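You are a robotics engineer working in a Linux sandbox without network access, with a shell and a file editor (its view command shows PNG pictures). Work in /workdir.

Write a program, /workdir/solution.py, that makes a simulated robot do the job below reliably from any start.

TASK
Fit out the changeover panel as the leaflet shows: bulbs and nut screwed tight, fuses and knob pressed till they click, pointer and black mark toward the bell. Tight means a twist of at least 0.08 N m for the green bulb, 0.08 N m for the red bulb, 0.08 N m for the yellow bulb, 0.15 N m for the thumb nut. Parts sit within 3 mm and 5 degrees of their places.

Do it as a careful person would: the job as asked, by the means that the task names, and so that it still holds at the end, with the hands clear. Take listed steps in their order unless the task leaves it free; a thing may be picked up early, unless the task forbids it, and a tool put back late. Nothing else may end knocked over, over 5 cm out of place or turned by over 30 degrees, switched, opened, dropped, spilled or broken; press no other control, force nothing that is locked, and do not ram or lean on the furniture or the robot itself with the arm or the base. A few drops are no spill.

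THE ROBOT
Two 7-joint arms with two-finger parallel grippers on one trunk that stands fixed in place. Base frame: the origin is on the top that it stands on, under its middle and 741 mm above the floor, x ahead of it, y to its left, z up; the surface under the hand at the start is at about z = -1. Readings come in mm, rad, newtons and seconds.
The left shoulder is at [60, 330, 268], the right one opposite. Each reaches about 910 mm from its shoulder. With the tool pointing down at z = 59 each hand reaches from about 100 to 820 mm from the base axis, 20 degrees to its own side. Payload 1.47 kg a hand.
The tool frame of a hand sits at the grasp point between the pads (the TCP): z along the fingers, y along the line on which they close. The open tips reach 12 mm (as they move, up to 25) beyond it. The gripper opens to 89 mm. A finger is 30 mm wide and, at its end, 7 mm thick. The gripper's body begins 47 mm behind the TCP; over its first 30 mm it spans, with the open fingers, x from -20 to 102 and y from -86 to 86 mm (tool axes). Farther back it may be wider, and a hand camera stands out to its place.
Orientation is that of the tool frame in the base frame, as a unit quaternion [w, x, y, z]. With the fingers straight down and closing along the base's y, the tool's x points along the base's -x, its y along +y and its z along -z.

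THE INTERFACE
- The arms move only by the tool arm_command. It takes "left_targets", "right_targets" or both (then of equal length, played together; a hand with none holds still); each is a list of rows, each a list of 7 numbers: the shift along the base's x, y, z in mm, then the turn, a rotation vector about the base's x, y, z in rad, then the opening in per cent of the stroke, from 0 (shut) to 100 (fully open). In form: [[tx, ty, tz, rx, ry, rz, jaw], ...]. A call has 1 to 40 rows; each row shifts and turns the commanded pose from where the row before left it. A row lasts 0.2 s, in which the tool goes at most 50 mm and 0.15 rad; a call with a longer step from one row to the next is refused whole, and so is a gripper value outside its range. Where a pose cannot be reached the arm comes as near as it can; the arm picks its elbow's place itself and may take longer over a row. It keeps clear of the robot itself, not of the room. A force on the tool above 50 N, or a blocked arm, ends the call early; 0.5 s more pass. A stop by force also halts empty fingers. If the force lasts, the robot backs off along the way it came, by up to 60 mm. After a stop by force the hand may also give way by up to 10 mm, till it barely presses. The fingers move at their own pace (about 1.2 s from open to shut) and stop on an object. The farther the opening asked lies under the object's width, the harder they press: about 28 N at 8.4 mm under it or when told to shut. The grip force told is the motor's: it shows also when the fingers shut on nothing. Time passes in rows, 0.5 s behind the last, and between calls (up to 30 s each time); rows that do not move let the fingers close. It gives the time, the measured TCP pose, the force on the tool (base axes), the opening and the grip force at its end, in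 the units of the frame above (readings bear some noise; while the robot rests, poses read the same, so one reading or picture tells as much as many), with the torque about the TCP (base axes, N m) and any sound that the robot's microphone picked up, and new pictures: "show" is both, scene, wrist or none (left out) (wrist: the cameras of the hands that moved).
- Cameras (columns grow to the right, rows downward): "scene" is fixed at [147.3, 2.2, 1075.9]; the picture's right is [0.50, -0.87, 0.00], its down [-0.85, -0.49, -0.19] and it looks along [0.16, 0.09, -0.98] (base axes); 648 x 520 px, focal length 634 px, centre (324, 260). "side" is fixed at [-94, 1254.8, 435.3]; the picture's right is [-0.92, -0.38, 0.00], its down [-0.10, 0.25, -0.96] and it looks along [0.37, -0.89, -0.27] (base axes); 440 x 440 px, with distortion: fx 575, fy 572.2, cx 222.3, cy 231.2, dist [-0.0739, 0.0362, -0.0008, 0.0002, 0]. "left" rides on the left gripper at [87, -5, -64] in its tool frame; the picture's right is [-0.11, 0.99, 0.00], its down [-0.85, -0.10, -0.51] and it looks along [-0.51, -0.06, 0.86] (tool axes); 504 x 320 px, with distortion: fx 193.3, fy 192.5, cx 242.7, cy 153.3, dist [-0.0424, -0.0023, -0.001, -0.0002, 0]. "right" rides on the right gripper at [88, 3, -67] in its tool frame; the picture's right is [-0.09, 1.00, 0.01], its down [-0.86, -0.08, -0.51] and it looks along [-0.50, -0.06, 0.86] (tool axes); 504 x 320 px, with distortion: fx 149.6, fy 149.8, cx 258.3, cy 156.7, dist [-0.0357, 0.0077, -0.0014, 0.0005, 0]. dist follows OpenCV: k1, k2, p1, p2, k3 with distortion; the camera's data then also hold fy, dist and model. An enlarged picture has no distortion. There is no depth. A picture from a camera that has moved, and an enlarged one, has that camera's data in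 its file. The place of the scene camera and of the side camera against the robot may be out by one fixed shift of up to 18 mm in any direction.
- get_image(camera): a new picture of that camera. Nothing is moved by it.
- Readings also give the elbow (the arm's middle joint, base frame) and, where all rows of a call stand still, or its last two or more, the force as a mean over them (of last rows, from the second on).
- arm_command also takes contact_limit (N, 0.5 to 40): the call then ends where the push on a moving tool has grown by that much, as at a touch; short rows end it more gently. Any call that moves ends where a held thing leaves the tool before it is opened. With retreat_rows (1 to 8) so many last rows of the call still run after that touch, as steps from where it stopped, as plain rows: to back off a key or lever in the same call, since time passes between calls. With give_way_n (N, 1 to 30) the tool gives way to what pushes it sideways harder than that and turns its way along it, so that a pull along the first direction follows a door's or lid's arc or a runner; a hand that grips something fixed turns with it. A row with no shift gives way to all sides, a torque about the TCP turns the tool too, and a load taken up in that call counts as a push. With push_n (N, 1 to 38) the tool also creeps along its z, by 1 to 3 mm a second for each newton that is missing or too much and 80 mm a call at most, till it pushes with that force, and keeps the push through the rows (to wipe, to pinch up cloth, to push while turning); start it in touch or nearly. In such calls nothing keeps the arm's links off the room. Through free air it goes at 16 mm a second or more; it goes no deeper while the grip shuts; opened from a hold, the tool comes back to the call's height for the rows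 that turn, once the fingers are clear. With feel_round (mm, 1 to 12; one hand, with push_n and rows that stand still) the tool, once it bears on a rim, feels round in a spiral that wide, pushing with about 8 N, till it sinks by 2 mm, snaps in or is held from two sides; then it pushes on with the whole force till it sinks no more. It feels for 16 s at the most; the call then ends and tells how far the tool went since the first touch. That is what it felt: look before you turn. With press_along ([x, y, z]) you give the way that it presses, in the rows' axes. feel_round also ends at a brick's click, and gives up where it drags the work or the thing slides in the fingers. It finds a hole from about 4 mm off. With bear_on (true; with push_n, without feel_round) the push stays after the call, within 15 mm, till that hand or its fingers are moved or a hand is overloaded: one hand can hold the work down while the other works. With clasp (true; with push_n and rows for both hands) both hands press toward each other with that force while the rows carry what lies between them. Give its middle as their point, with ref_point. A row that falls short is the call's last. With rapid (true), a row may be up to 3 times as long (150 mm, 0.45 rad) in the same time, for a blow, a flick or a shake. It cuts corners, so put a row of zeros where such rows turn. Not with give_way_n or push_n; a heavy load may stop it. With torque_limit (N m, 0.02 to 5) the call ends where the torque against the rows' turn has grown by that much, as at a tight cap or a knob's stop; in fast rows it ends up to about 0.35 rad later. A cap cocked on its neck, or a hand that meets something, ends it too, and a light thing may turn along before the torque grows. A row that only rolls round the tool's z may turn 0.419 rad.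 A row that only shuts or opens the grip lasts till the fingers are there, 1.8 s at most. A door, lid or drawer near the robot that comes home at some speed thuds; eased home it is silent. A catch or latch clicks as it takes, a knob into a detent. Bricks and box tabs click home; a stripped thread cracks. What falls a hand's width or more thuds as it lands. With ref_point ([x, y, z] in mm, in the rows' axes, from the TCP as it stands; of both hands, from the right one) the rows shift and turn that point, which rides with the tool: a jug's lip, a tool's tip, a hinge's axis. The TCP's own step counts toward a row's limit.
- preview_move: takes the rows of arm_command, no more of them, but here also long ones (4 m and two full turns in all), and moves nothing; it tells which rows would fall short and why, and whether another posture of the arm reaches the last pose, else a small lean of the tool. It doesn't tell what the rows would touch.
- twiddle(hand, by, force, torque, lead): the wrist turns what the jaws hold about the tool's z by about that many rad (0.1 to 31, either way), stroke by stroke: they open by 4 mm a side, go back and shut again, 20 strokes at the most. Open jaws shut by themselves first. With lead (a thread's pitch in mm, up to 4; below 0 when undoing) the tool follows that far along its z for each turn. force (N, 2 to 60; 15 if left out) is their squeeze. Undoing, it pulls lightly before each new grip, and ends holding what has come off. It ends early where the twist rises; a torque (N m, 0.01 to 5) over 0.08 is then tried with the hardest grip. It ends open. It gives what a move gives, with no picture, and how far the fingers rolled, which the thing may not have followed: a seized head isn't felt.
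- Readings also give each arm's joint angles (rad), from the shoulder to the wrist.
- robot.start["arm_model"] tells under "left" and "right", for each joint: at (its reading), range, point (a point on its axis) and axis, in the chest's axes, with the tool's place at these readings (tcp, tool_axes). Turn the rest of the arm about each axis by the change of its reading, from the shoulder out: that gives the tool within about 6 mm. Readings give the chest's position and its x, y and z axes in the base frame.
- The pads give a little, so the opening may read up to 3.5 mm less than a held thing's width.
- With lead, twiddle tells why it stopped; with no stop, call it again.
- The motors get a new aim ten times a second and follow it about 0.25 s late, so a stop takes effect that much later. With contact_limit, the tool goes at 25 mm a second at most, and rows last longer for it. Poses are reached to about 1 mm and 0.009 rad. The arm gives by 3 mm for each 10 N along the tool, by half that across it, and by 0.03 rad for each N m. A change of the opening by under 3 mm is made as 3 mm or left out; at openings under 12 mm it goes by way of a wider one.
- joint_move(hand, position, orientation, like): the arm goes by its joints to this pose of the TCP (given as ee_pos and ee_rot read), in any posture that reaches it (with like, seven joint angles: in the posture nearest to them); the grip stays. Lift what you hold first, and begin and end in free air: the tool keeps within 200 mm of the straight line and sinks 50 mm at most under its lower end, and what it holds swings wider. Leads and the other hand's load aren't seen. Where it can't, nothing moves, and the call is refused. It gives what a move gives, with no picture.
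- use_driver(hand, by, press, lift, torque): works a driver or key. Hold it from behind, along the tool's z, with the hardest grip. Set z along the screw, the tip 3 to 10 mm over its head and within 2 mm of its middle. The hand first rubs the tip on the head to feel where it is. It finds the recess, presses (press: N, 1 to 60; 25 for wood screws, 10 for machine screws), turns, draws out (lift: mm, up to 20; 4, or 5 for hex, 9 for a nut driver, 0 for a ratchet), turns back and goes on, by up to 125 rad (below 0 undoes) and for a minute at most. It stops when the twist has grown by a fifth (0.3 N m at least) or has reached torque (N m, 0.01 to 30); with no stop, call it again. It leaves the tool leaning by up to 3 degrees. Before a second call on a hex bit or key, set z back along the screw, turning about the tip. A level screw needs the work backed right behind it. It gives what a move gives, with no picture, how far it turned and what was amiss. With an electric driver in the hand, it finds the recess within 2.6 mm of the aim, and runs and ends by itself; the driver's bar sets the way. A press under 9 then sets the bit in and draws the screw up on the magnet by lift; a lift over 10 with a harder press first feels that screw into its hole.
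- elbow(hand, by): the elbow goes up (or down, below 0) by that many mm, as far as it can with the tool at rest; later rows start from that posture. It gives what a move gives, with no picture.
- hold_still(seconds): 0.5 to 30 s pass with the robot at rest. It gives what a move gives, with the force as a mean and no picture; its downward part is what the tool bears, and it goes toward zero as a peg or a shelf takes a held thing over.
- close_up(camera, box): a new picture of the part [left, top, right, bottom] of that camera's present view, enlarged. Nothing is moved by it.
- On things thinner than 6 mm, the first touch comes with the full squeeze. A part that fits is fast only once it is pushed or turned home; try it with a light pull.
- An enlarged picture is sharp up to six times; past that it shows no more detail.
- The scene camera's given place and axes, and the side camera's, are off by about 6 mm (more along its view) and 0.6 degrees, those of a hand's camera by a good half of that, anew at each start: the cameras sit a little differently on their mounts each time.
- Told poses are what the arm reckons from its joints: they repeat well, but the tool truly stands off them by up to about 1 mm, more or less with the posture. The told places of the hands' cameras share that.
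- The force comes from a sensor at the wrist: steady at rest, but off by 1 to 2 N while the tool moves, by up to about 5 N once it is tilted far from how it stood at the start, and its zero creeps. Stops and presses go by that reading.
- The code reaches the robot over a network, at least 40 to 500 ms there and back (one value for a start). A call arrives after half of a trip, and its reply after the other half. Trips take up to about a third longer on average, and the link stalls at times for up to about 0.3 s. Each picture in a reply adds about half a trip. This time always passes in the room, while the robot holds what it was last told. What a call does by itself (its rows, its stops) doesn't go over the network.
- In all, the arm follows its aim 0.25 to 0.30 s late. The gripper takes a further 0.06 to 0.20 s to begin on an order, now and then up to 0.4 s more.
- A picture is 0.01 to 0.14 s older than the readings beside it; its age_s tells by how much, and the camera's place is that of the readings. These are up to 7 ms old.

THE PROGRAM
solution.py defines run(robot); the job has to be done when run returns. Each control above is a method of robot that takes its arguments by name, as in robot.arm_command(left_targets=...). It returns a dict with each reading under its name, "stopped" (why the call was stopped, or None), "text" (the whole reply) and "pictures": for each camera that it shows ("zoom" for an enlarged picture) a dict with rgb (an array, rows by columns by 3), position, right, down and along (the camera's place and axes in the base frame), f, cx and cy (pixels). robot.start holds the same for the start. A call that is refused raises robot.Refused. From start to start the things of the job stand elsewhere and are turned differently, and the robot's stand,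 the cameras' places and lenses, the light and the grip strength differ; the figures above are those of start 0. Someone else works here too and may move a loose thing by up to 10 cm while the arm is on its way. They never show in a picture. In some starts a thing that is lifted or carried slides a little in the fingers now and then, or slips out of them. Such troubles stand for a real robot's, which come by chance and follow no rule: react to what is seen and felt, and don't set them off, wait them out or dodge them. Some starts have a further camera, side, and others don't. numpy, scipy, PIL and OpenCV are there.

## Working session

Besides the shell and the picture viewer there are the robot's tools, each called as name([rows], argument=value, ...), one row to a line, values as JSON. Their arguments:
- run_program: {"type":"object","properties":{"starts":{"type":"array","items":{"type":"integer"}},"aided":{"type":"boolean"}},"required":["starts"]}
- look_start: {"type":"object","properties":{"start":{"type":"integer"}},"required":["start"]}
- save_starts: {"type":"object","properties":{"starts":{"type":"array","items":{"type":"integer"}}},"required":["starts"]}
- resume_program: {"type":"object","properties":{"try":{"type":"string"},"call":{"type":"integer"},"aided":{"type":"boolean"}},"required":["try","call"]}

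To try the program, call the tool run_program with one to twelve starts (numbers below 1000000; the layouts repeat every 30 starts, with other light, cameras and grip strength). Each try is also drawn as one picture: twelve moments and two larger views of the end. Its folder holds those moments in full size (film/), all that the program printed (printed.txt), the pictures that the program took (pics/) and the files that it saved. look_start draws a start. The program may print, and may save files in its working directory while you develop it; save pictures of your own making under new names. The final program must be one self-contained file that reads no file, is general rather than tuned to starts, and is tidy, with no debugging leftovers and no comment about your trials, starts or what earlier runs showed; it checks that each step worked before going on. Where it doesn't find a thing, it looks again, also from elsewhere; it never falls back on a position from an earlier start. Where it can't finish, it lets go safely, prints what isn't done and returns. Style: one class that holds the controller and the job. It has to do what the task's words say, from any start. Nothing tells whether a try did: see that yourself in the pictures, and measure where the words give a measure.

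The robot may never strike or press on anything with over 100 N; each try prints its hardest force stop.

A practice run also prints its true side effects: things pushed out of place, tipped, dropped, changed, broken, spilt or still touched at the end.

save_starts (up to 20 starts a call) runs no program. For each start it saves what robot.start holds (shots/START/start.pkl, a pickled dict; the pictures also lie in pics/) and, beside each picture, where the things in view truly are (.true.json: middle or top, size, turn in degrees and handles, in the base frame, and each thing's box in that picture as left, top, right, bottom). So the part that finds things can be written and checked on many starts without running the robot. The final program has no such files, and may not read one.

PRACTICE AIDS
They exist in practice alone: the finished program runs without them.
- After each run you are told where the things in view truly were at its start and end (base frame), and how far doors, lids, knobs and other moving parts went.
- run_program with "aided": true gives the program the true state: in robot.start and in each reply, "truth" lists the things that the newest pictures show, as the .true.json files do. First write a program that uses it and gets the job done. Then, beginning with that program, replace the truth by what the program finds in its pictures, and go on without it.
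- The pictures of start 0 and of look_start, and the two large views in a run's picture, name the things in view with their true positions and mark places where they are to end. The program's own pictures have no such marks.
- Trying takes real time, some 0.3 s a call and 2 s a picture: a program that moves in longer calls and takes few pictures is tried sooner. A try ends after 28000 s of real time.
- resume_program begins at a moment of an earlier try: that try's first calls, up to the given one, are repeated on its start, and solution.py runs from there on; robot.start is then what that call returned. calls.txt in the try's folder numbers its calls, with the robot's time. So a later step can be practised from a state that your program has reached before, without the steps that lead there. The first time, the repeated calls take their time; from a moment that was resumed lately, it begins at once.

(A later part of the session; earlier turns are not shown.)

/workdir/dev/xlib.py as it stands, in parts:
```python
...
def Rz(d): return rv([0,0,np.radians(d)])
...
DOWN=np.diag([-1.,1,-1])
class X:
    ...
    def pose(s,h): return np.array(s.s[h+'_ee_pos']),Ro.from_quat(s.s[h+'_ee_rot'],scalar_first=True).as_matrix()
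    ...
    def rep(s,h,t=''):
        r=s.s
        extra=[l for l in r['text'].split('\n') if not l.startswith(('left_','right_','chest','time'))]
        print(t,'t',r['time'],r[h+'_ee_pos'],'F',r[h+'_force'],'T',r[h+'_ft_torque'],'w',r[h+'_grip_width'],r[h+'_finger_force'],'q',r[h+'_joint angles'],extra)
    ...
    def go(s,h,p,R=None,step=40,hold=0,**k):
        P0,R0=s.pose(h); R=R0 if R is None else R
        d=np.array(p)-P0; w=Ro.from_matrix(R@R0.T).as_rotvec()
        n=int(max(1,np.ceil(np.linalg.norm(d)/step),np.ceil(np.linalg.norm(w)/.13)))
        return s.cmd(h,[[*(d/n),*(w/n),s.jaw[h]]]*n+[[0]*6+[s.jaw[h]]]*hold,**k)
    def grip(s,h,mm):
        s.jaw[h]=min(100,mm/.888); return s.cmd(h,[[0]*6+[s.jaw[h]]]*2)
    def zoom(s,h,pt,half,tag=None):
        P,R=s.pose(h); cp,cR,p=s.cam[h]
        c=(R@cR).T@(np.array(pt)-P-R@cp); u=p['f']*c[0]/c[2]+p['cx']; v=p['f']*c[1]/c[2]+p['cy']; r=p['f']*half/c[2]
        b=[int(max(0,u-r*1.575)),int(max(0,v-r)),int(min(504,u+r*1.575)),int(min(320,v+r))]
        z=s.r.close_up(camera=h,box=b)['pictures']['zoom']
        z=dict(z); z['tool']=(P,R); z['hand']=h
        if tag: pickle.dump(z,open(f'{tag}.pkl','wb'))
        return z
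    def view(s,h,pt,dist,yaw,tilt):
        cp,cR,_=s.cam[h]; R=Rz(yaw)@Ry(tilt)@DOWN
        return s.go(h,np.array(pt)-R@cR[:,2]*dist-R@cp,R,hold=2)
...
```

View /workdir/pics/a.png

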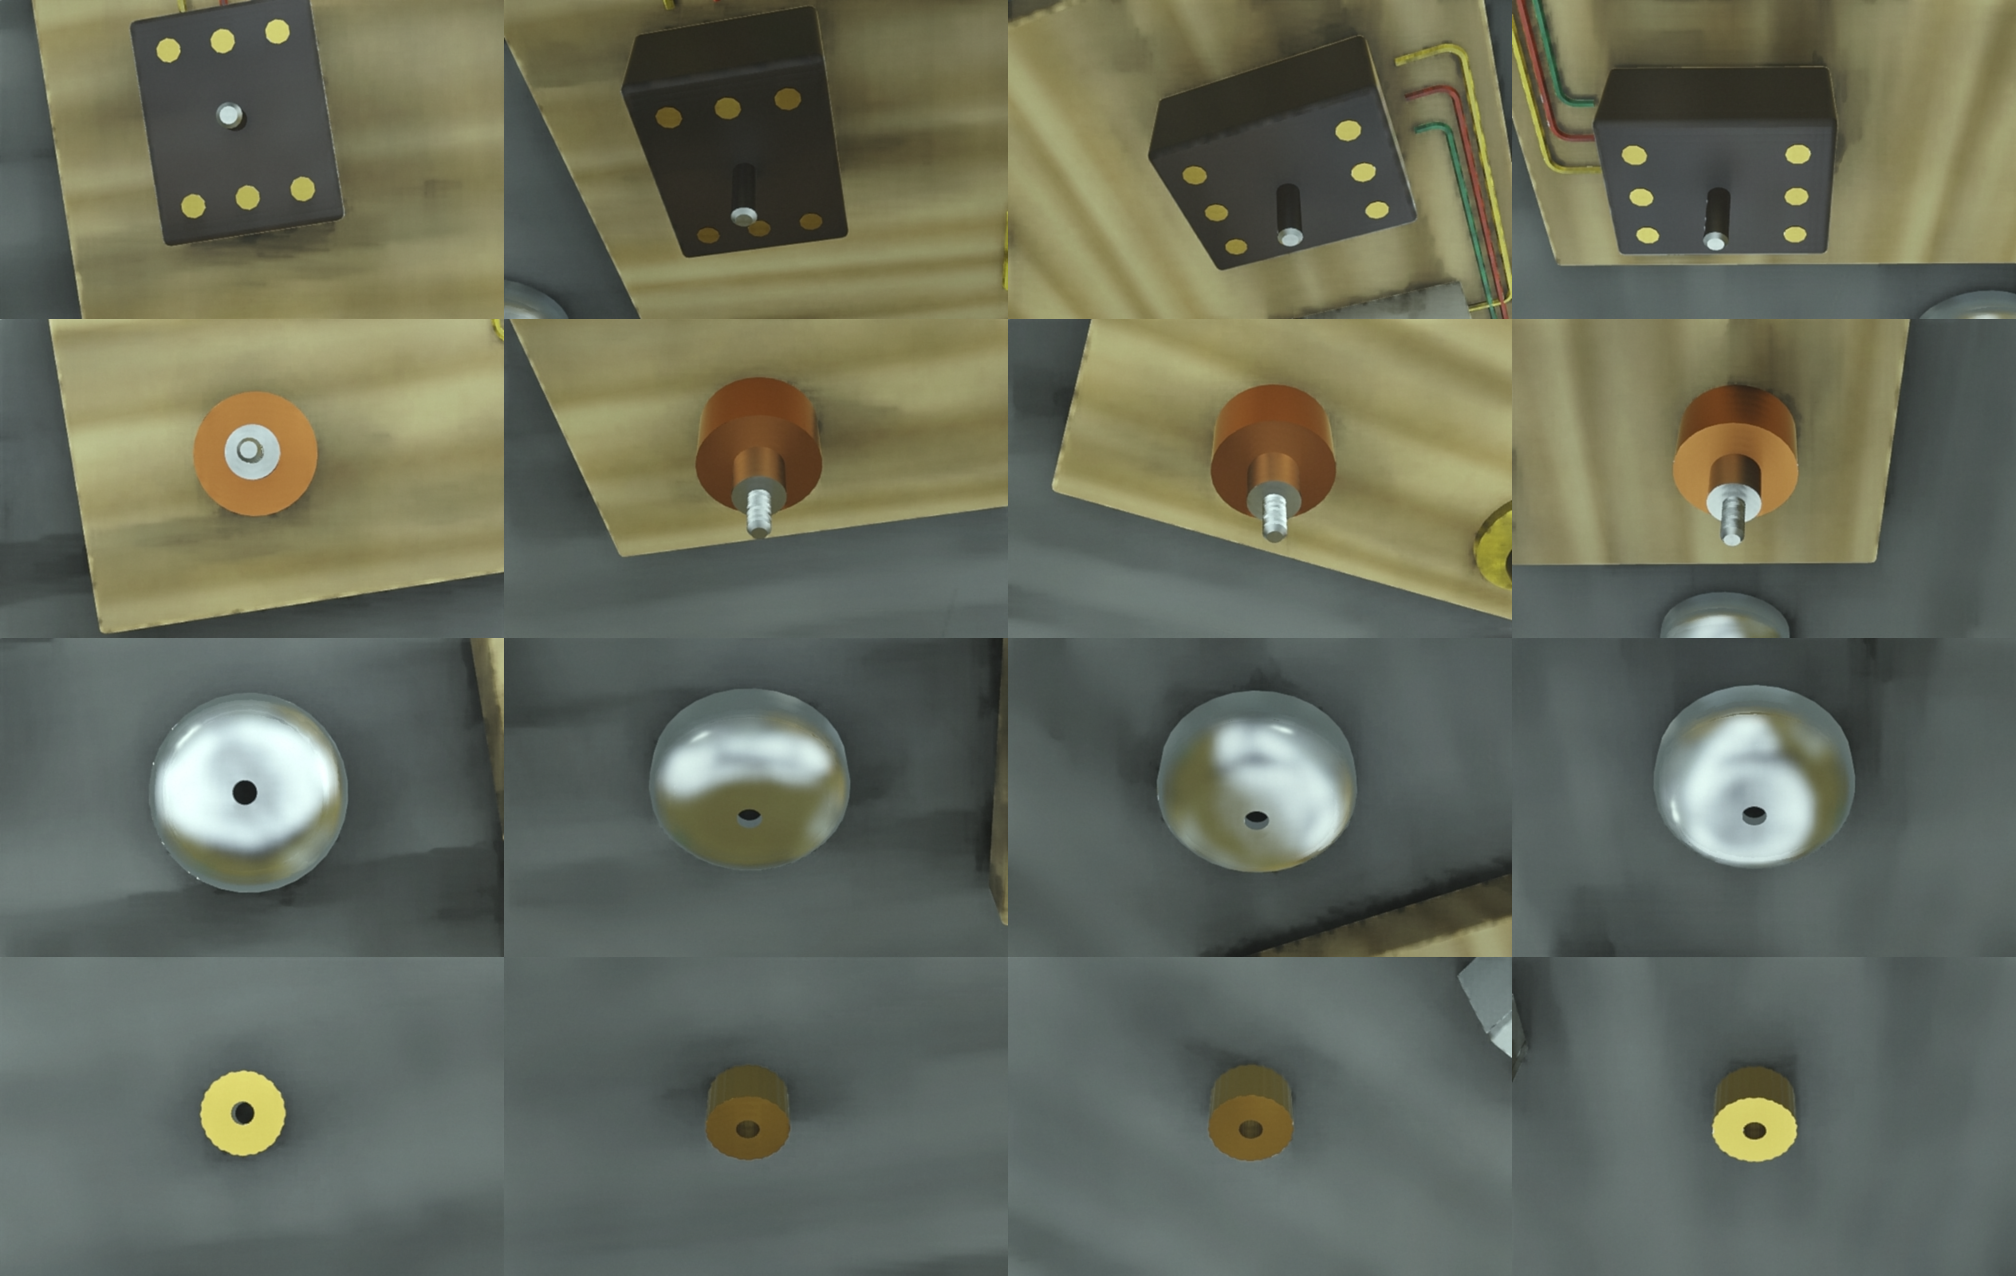

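View /workdir/pics/b.png

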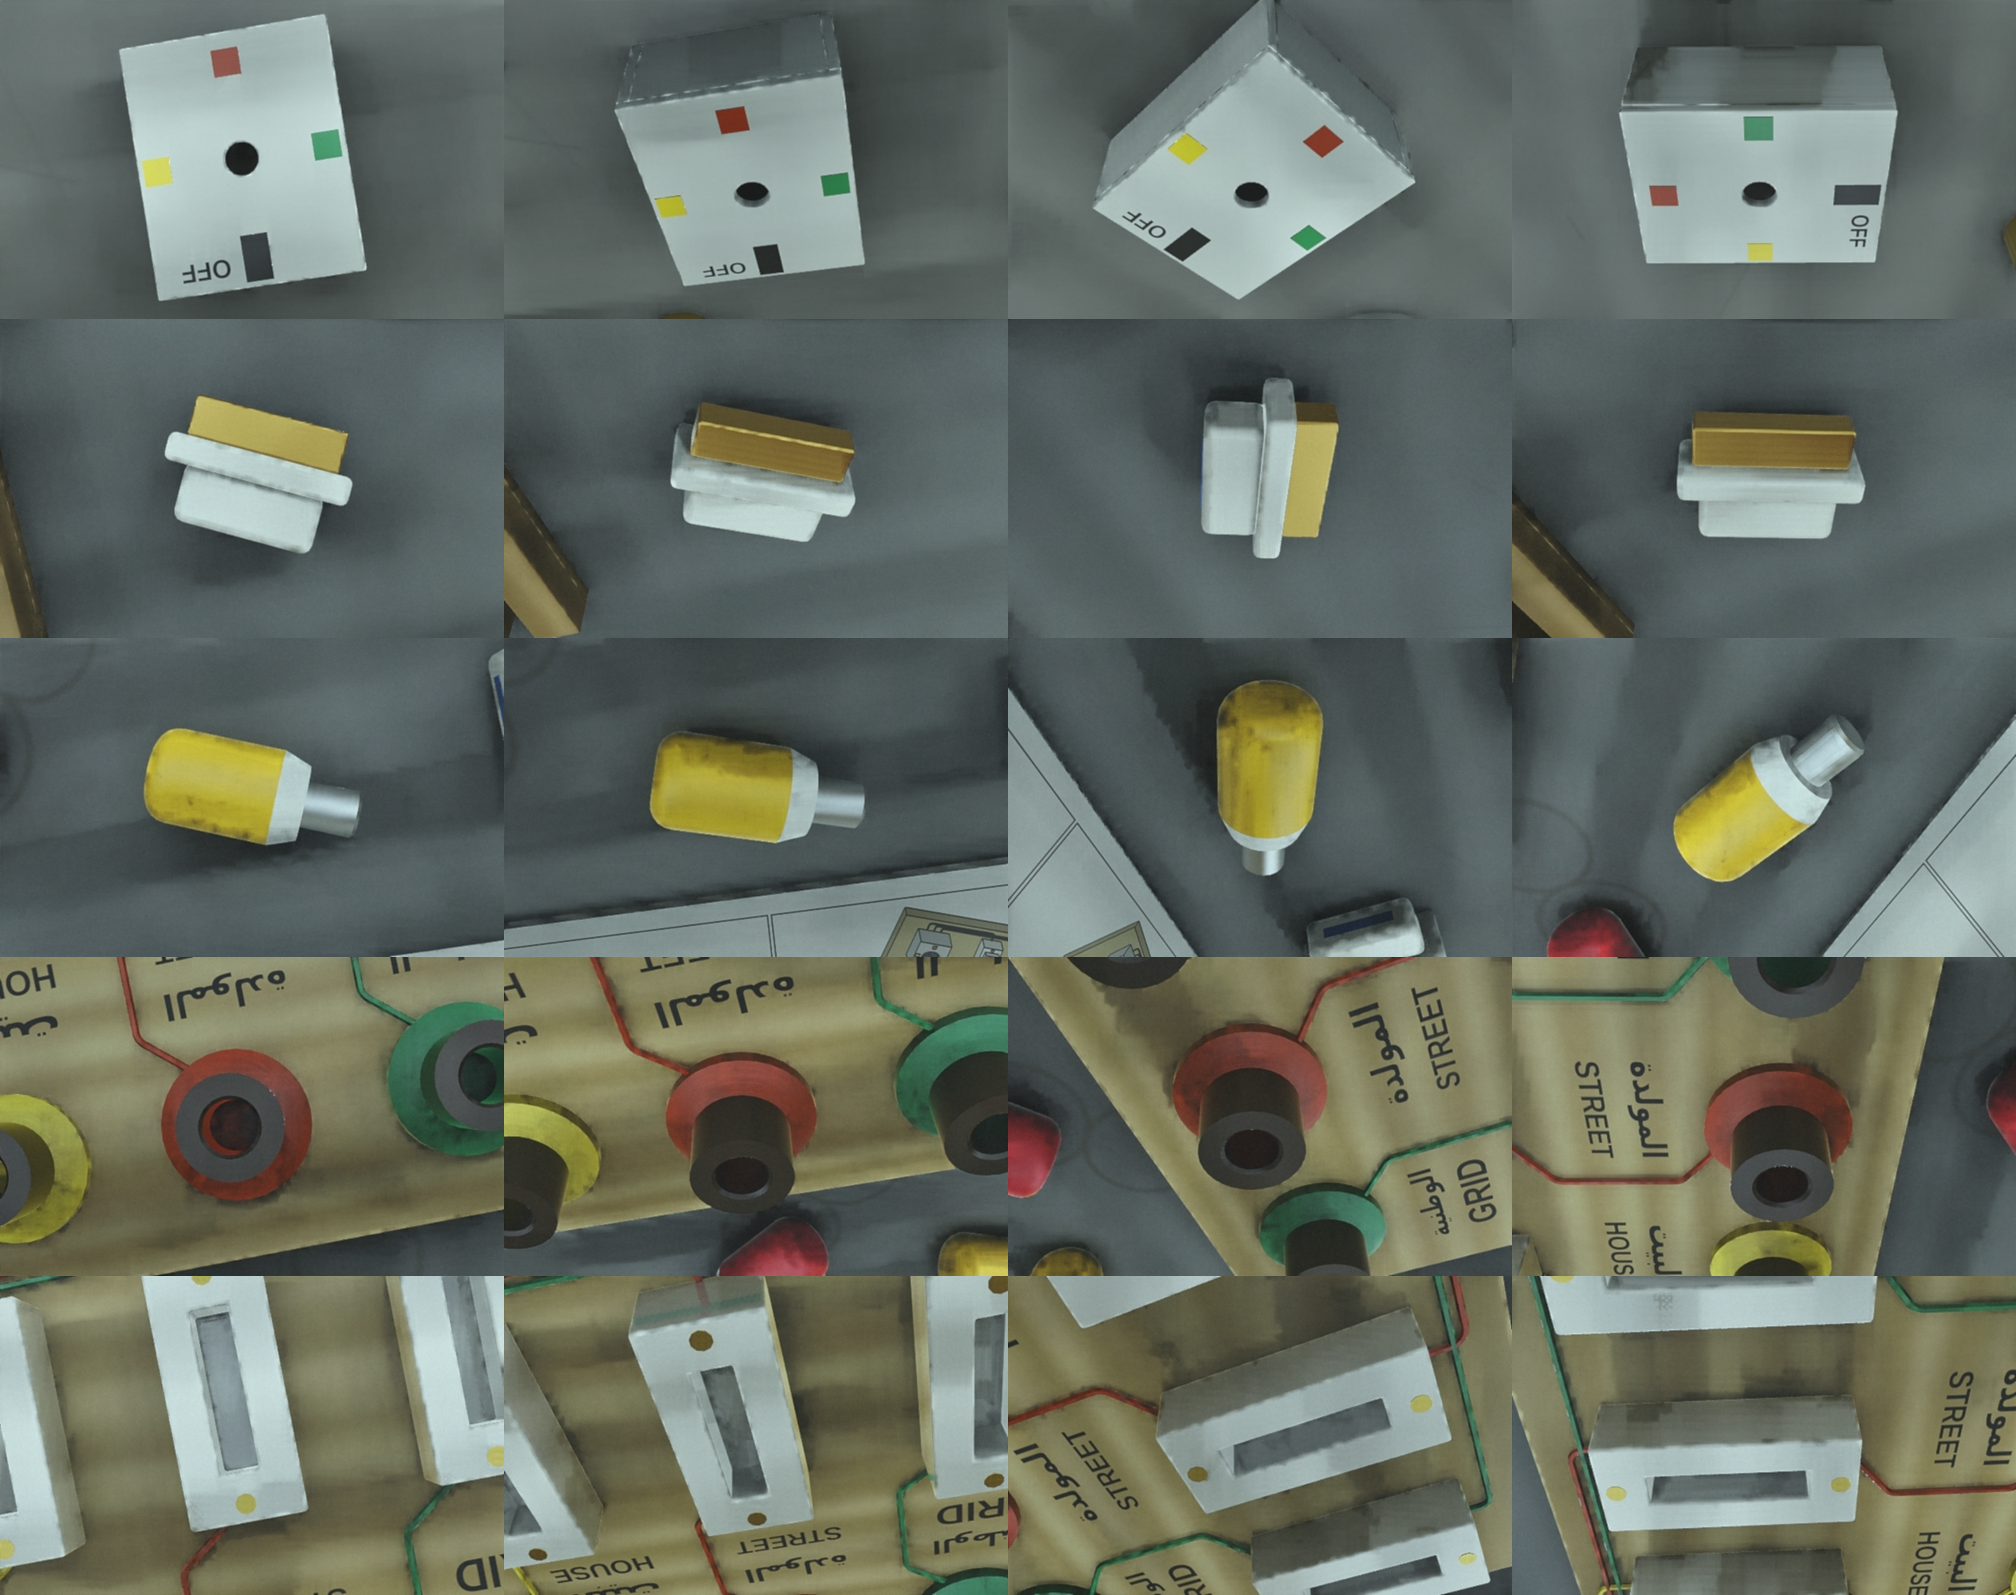

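```bash
cd /workdir; cat > dev/tri.py <<'E'
import pickle, numpy as np, sys
sys.path.insert(0,'dev')
from xlib import *
def L(n): return pickle.load(open(f'runs/003_start0/{n}.pkl','rb'))
def ray(z,u,v):
    d=z['along']+z['right']*(u-z['cx'])/z['f']+z['down']*(v-z['cy'])/z['f']; return z['position'],d/np.linalg.norm(d)
def tri(name,row,a,b,k=1.0035):
    A=np.zeros((3,3));B=np.zeros(3)
    for i,(u,v) in enumerate([a,b]):
        p,d=ray(L(f'{name}{i}'),u*k-504*i,v*k-320*row); M=np.eye(3)-np.outer(d,d);A+=M;B+=M@p
    return Rz(85)@(np.linalg.solve(A,B)-[299,65,-1])
print('shaft',tri('switch',0,(229,115),(743,216)))
for a,b in [((131,22),(622,90)),((163,245),(684,257)),((343,217),(848,236)),((168,50),(668,117)),((302,189),(811,221))]: print(tri('switch',0,a,b))
for a,b in [((248,450),(759,534)),((252,451),(759,497)),((255,454),(759,465)),((101,632),(622,556))]: print('post',tri('post',1,a,b))
for a,b in [((229,1127),(741,1176)),((236,1124),(741,1115))]: print('socket',tri('socket',3,a,b))
for a,b in [((192,1531),(709,1536)),((307,1511),(813,1520)),((246,1503),(757,1519)),((188,1309),(692,1372)),((259,1469),(768,1494))]: print('base',tri('base',4,a,b))
import json
def sc(n,u,v,z):
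    j={k:np.array(v) for k,v in json.load(open(f'runs/002_start0/pics/{n:03d}_zoom.json')).items()}
    p,d=ray(j,u,v); return Rz(85)@(p+d*(z-1-p[2])/d[2]-[299,65,-1])
for n,u,v,z in [(5,291,9,15),(5,65,461,15),(5,332,122,18),(5,474,186,18),(5,616,251,18),(5,238,299,33),(5,172,432,33),(5,383,366,33),(5,530,433,33),(6,505,92,15),(6,320,517,15),(6,269,341,55),(6,371,112,65)]: print(sc(n,u,v,z))
E
python3 dev/tri.py
cat dev/xlib.py > solution.py; cat >> solution.py <<'E'
def run(robot):
    x=X(robot); t0=time.time()
    x.go('right',[350,-400,300],DOWN)
    h='left'
    for k,(yaw,tilt,d) in enumerate([(0,20,330),(-60,-10,300),(70,0,300),(150,0,300)]):
        x.view(h,[299,65,20],d,yaw,tilt); x.rep(h)
        x.zoom(h,[299,65,20],150,f'panel{k}')
        for j,pt in enumerate([[365,135,25],[255,125,25],[268,-47,30],[378,-40,35]]): x.zoom(h,pt,75 if j<2 else 50,f'panel{k}_{j}')
    for k,(yaw,tilt,d) in enumerate([(70,0,280),(0,20,280)]):
        x.view(h,[260,345,10],d,yaw,tilt); x.rep(h); x.zoom(h,[260,345,10],120,f'blocks{k}')
    x.go(h,[350,150,200],DOWN)
    h='right'
    x.go(h,[330,-200,220],DOWN)
    for k,(yaw,tilt,d) in enumerate([(-60,0,190),(-150,-10,190),(-110,-20,190)]):
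        x.view(h,[160,-250,10],d,yaw,tilt); x.rep(h); x.zoom(h,[160,-250,10],35,f'knob{k}')
    x.go(h,[330,-200,220],Rz(-90)@DOWN)
    # the left gripper seen by the right camera
    x.go('left',[350,150,120],Rz(90)@DOWN)
    x.view(h,[350,150,170],300,-90,118); x.rep(h)
    for w in (88.8,50,22,0):
        x.grip('left',w); x.rep('left')
        z=x.zoom(h,[350,150,170],90); z['other']=x.pose('left'); z['w']=x.s['left_grip_width']; pickle.dump(z,open(f'grip{int(w)}.pkl','wb'))
        z=x.zoom('left',x.pose('left')[0],40); z['w']=x.s['left_grip_width']; pickle.dump(z,open(f'own{int(w)}.pkl','wb'))
    z=x.zoom(h,[350,150,230],170); z['other']=x.pose('left'); pickle.dump(z,open(f'gripA.pkl','wb'))
    x.go('left',[350,150,120],DOWN,hold=2)
    z=x.zoom(h,[350,150,170],90); z['other']=x.pose('left'); pickle.dump(z,open(f'gripB.pkl','wb'))
    z=x.zoom(h,[350,150,230],170); z['other']=x.pose('left'); pickle.dump(z,open(f'gripC.pkl','wb'))
    pickle.dump(x.log,open('log.pkl','wb'))
    print(' '*3000)
E
```

```text
shaft [110.21 -51.98  64.13]
[133.   -81.41  47.75]
[134.   -22.31  46.96]
[ 86.52 -22.36  47.3 ]
[124.46 -72.41  48.39]
[ 95.82 -31.21  48.28]
post [109.71  62.67  65.28]
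post [109.54  62.47  52.02]
post [109.53  62.84  38.48]
post [167.18 109.13  20.36]
socket [-59.65  68.01  47.22]
socket [-59.65  67.93  22.57]
base [-44.47 -16.31  41.02]
base [-75.43 -16.24  40.75]
base [-59.97 -21.26  41.73]
base [-54.69 -74.51  41.67]
base [-64.85 -29.46  40.64]
[-173.03  104.72   15.  ]
[-172.82 -113.82   15.  ]
[-134.27   65.86   18.  ]
[-66.8   66.08  18.  ]
[ 0.21 65.9  18.  ]
[-134.18  -22.92   33.  ]
[-134.27  -84.97   33.  ]
[-66.84 -22.91  33.  ]
[  0.57 -22.55  33.  ]
[155.69 104.72  15.  ]
[ 156.07 -113.59   15.  ]
[100.13 -54.12  55.  ]
[99.41 58.38 65.  ]
```

run_program(starts=[0], aided=true)

```text
start 0: the program ran to its end; ended at 58 s after 56 calls; force stops 0; side effects: cb cover is still touched; picture: runs/004_start0/film.png
truly, at the start (base frame, mm): changeover panel middle [299.0, 65.0, 32.0], turned -85.0 degrees; switch cover middle [336.0, -282.0, 14.0], turned -85.0 degrees; bell gong middle [373.0, -163.0, 9.0], turned -20.0 degrees; green bulb middle [171.0, 485.0, 13.0], turned 104.0 degrees; red bulb middle [458.0, 123.0, 13.0], turned 81.0 degrees; yellow bulb middle [470.0, 228.0, 13.0], turned -108.0 degrees; porcelain fuse middle [287.0, 487.0, 10.0], turned -21.0 degrees; porcelain fuse middle [455.0, 320.0, 10.0], turned -84.0 degrees; porcelain fuse middle [485.0, 424.0, 10.0], turned 40.0 degrees; pointer knob middle [160.0, -250.0, 10.0], turned 38.0 degrees; thumb nut middle [434.0, -318.0, 6.0], turned -46.0 degrees; bulb block middle [275.0, 310.0, 11.0], turned -82.0 degrees; grooved block middle [242.0, 382.0, 9.0], turned -82.0 degrees; leaflet middle [624.0, 162.0, 132.0], turned -87.0 degrees; istikan tea glass middle [571.0, 607.0, 44.0], turned -29.0 degrees
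truly, at the end (base frame, mm): changeover panel middle [299.0, 65.0, 32.0], turned -85.0 degrees; switch cover middle [342.0, -278.0, 19.0], turned -85.0 degrees; bell gong middle [373.0, -163.0, 9.0], turned -20.0 degrees; green bulb middle [171.0, 485.0, 13.0], turned 104.0 degrees; red bulb middle [458.0, 123.0, 13.0], turned 81.0 degrees; yellow bulb middle [470.0, 228.0, 13.0], turned -108.0 degrees; porcelain fuse middle [287.0, 487.0, 10.0], turned -21.0 degrees; porcelain fuse middle [455.0, 320.0, 10.0], turned -84.0 degrees; porcelain fuse middle [485.0, 424.0, 10.0], turned 40.0 degrees; pointer knob middle [160.0, -250.0, 10.0], turned 38.0 degrees; thumb nut middle [434.0, -318.0, 6.0], turned -46.0 degrees; bulb block middle [275.0, 310.0, 11.0], turned -82.0 degrees; leaflet middle [624.0, 162.0, 132.0], turned -87.0 degrees; grooved block middle [242.0, 382.0, 9.0], turned -82.0 degrees
```

```bash
cd /workdir; cut -c1-330 runs/004_start0/printed.txt | head -14; python3 - <<'E'
import pickle, numpy as np
from PIL import Image
def M(names,out):
    rows=[np.hstack([pickle.load(open(f'runs/004_start0/{n}.pkl','rb'))['rgb'] for n in r]) for r in names]
    Image.fromarray(np.vstack(rows)).save(out)
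M([['knob0','knob1','knob2','blocks0'],['grip88','grip50','grip0','gripA'],['own88','own22','gripB','gripC']],'pics/a.png')
E
```

```text
 t 5.0 [297.9, 89.3, 254.3] F [0.2, -0.5, -0.1] T [0.07, 0.01, -0.05] w 88.8 0.1 q [0.899, -0.241, -0.23, 2.194, 0.162, 1.459, -2.499] ["left joints allow a turn about the tool's z of: [0.524, -5.585]"]
 t 8.4 [269.0, 161.5, 199.4] F [0.1, -0.3, 0.1] T [0.06, 0.0, -0.01] w 88.8 0.0 q [1.311, -1.054, -0.618, 2.824, -0.559, 1.145, -3.061] ["left joints allow a turn about the tool's z of: [0.524, -6.283]"]
 t 13.6 [254.6, 10.1, 214.0] F [-0.2, -0.5, 0.1] T [0.07, -0.04, -0.01] w 88.8 0.0 q [1.159, -0.305, -0.127, 2.391, -0.04, 1.054, -0.862] ["left joints allow a turn about the tool's z of: [2.269, -4.014]"]
 t 17.4 [345.3, 12.2, 213.6] F [0.3, -0.4, -0.3] T [0.04, 0.03, 0.0] w 88.8 0.2 q [0.918, -0.122, -0.079, 2.217, -0.007, 1.049, 0.319] ["left joints allow a turn about the tool's z of: [3.316, -2.618]"]
 t 21.1 [220.4, 300.0, 186.9] F [0.3, -0.2, -0.2] T [0.05, 0.05, 0.0] w 88.8 0.0 q [0.833, -1.419, -0.492, 2.946, -0.483, 1.588, -1.182] ["left joints allow a turn about the tool's z of: [0.873, -4.363]"]
 t 24.3 [268.7, 366.8, 195.4] F [0.0, -0.6, 0.1] T [0.09, -0.01, -0.05] w 88.8 0.1 q [1.262, -1.33, -1.0, 2.536, -0.705, 1.922, -2.32] ["left joints allow a turn about the tool's z of: [1.222, -6.283]"]
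 t 31.3 [187.3, -233.6, 124.2] F [0.3, 0.2, 0.4] T [-0.02, 0.05, -0.01] w 88.8 0.0 q [0.52, -1.293, 0.173, 3.161, 0.171, 1.274, -1.723] ["right hand out of reach, approached as far as the arm can: row 8 (row 8: the arm would meet the robot's body; short by 6.0 mm and 0.035 rad)", "right joints allow a turn about the tool's z of:
 t 35.2 [186.2, -245.7, 103.9] F [0.2, 0.7, 0.4] T [-0.1, 0.01, 0.03] w 88.8 0.0 q [0.099, -1.077, 0.585, 3.075, 0.499, 1.297, -0.363] ["right joints allow a turn about the tool's z of: [0.175, -2.793]"]
 t 37.5 [181.8, -214.9, 99.1] F [0.9, 0.2, 0.4] T [0.01, 0.09, -0.02] w 88.8 0.1 q [0.239, -0.785, 0.742, 2.941, 0.365, 1.196, -0.684] ["right joints allow a turn about the tool's z of: [4.538, -3.84]"]
 t 47.2 [369.1, -64.8, 146.2] F [-2.3, -1.3, 1.1] T [-0.18, -0.06, -0.23] w 88.8 0.0 q [0.691, 0.74, -0.62, 2.503, 1.838, 2.281, -3.053] ["right joints allow a turn about the tool's z of: [6.109, 0.0]", 'the right wrist leant on something, up to 41 N', 'hardest press of base, trunk or arm so far: 36 N', 'stops so far: 1', 'stopp
 t 48.2 [350.2, 150.1, 119.6] F [0.1, -0.2, -0.3] T [0.04, 0.01, 0.0] w 88.8 0.0 q [1.648, -0.539, -1.1, 2.615, -0.625, 0.897, -0.538] ["left joints allow a turn about the tool's z of: [2.967, -4.014]", 'the right wrist leant on something, up to 8 N', 'hardest press of base, trunk or arm so far: 36 N', 'stops so far: 1']
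 t 50.1 [350.3, 150.1, 119.6] F [0.1, -0.2, -0.4] T [0.04, 0.02, 0.0] w 50.0 0.0 q [1.648, -0.538, -1.1, 2.615, -0.625, 0.897, -0.538] ["left joints allow a turn about the tool's z of: [2.967, -4.014]", 'the right wrist leant on something, up to 8 N', 'hardest press of base, trunk or arm so far: 36 N', 'stops so far: 1']
 t 51.7 [350.3, 150.1, 119.6] F [0.0, -0.2, -0.3] T [0.04, 0.0, -0.01] w 22.0 0.1 q [1.648, -0.538, -1.1, 2.616, -0.625, 0.897, -0.538] ["left joints allow a turn about the tool's z of: [2.967, -4.014]", 'the right wrist leant on something, up to 8 N', 'hardest press of base, trunk or arm so far: 36 N', 'stops so far: 1']
 t 53.4 [350.3, 150.1, 119.6] F [0.1, -0.2, -0.2] T [0.03, 0.01, -0.01] w 0.0 22.9 q [1.648, -0.538, -1.1, 2.616, -0.625, 0.897, -0.538] ["left joints allow a turn about the tool's z of: [2.967, -4.014]", 'the right wrist leant on something, up to 7 N', 'hardest press of base, trunk or arm so far: 36 N', 'stops so far: 1']
```

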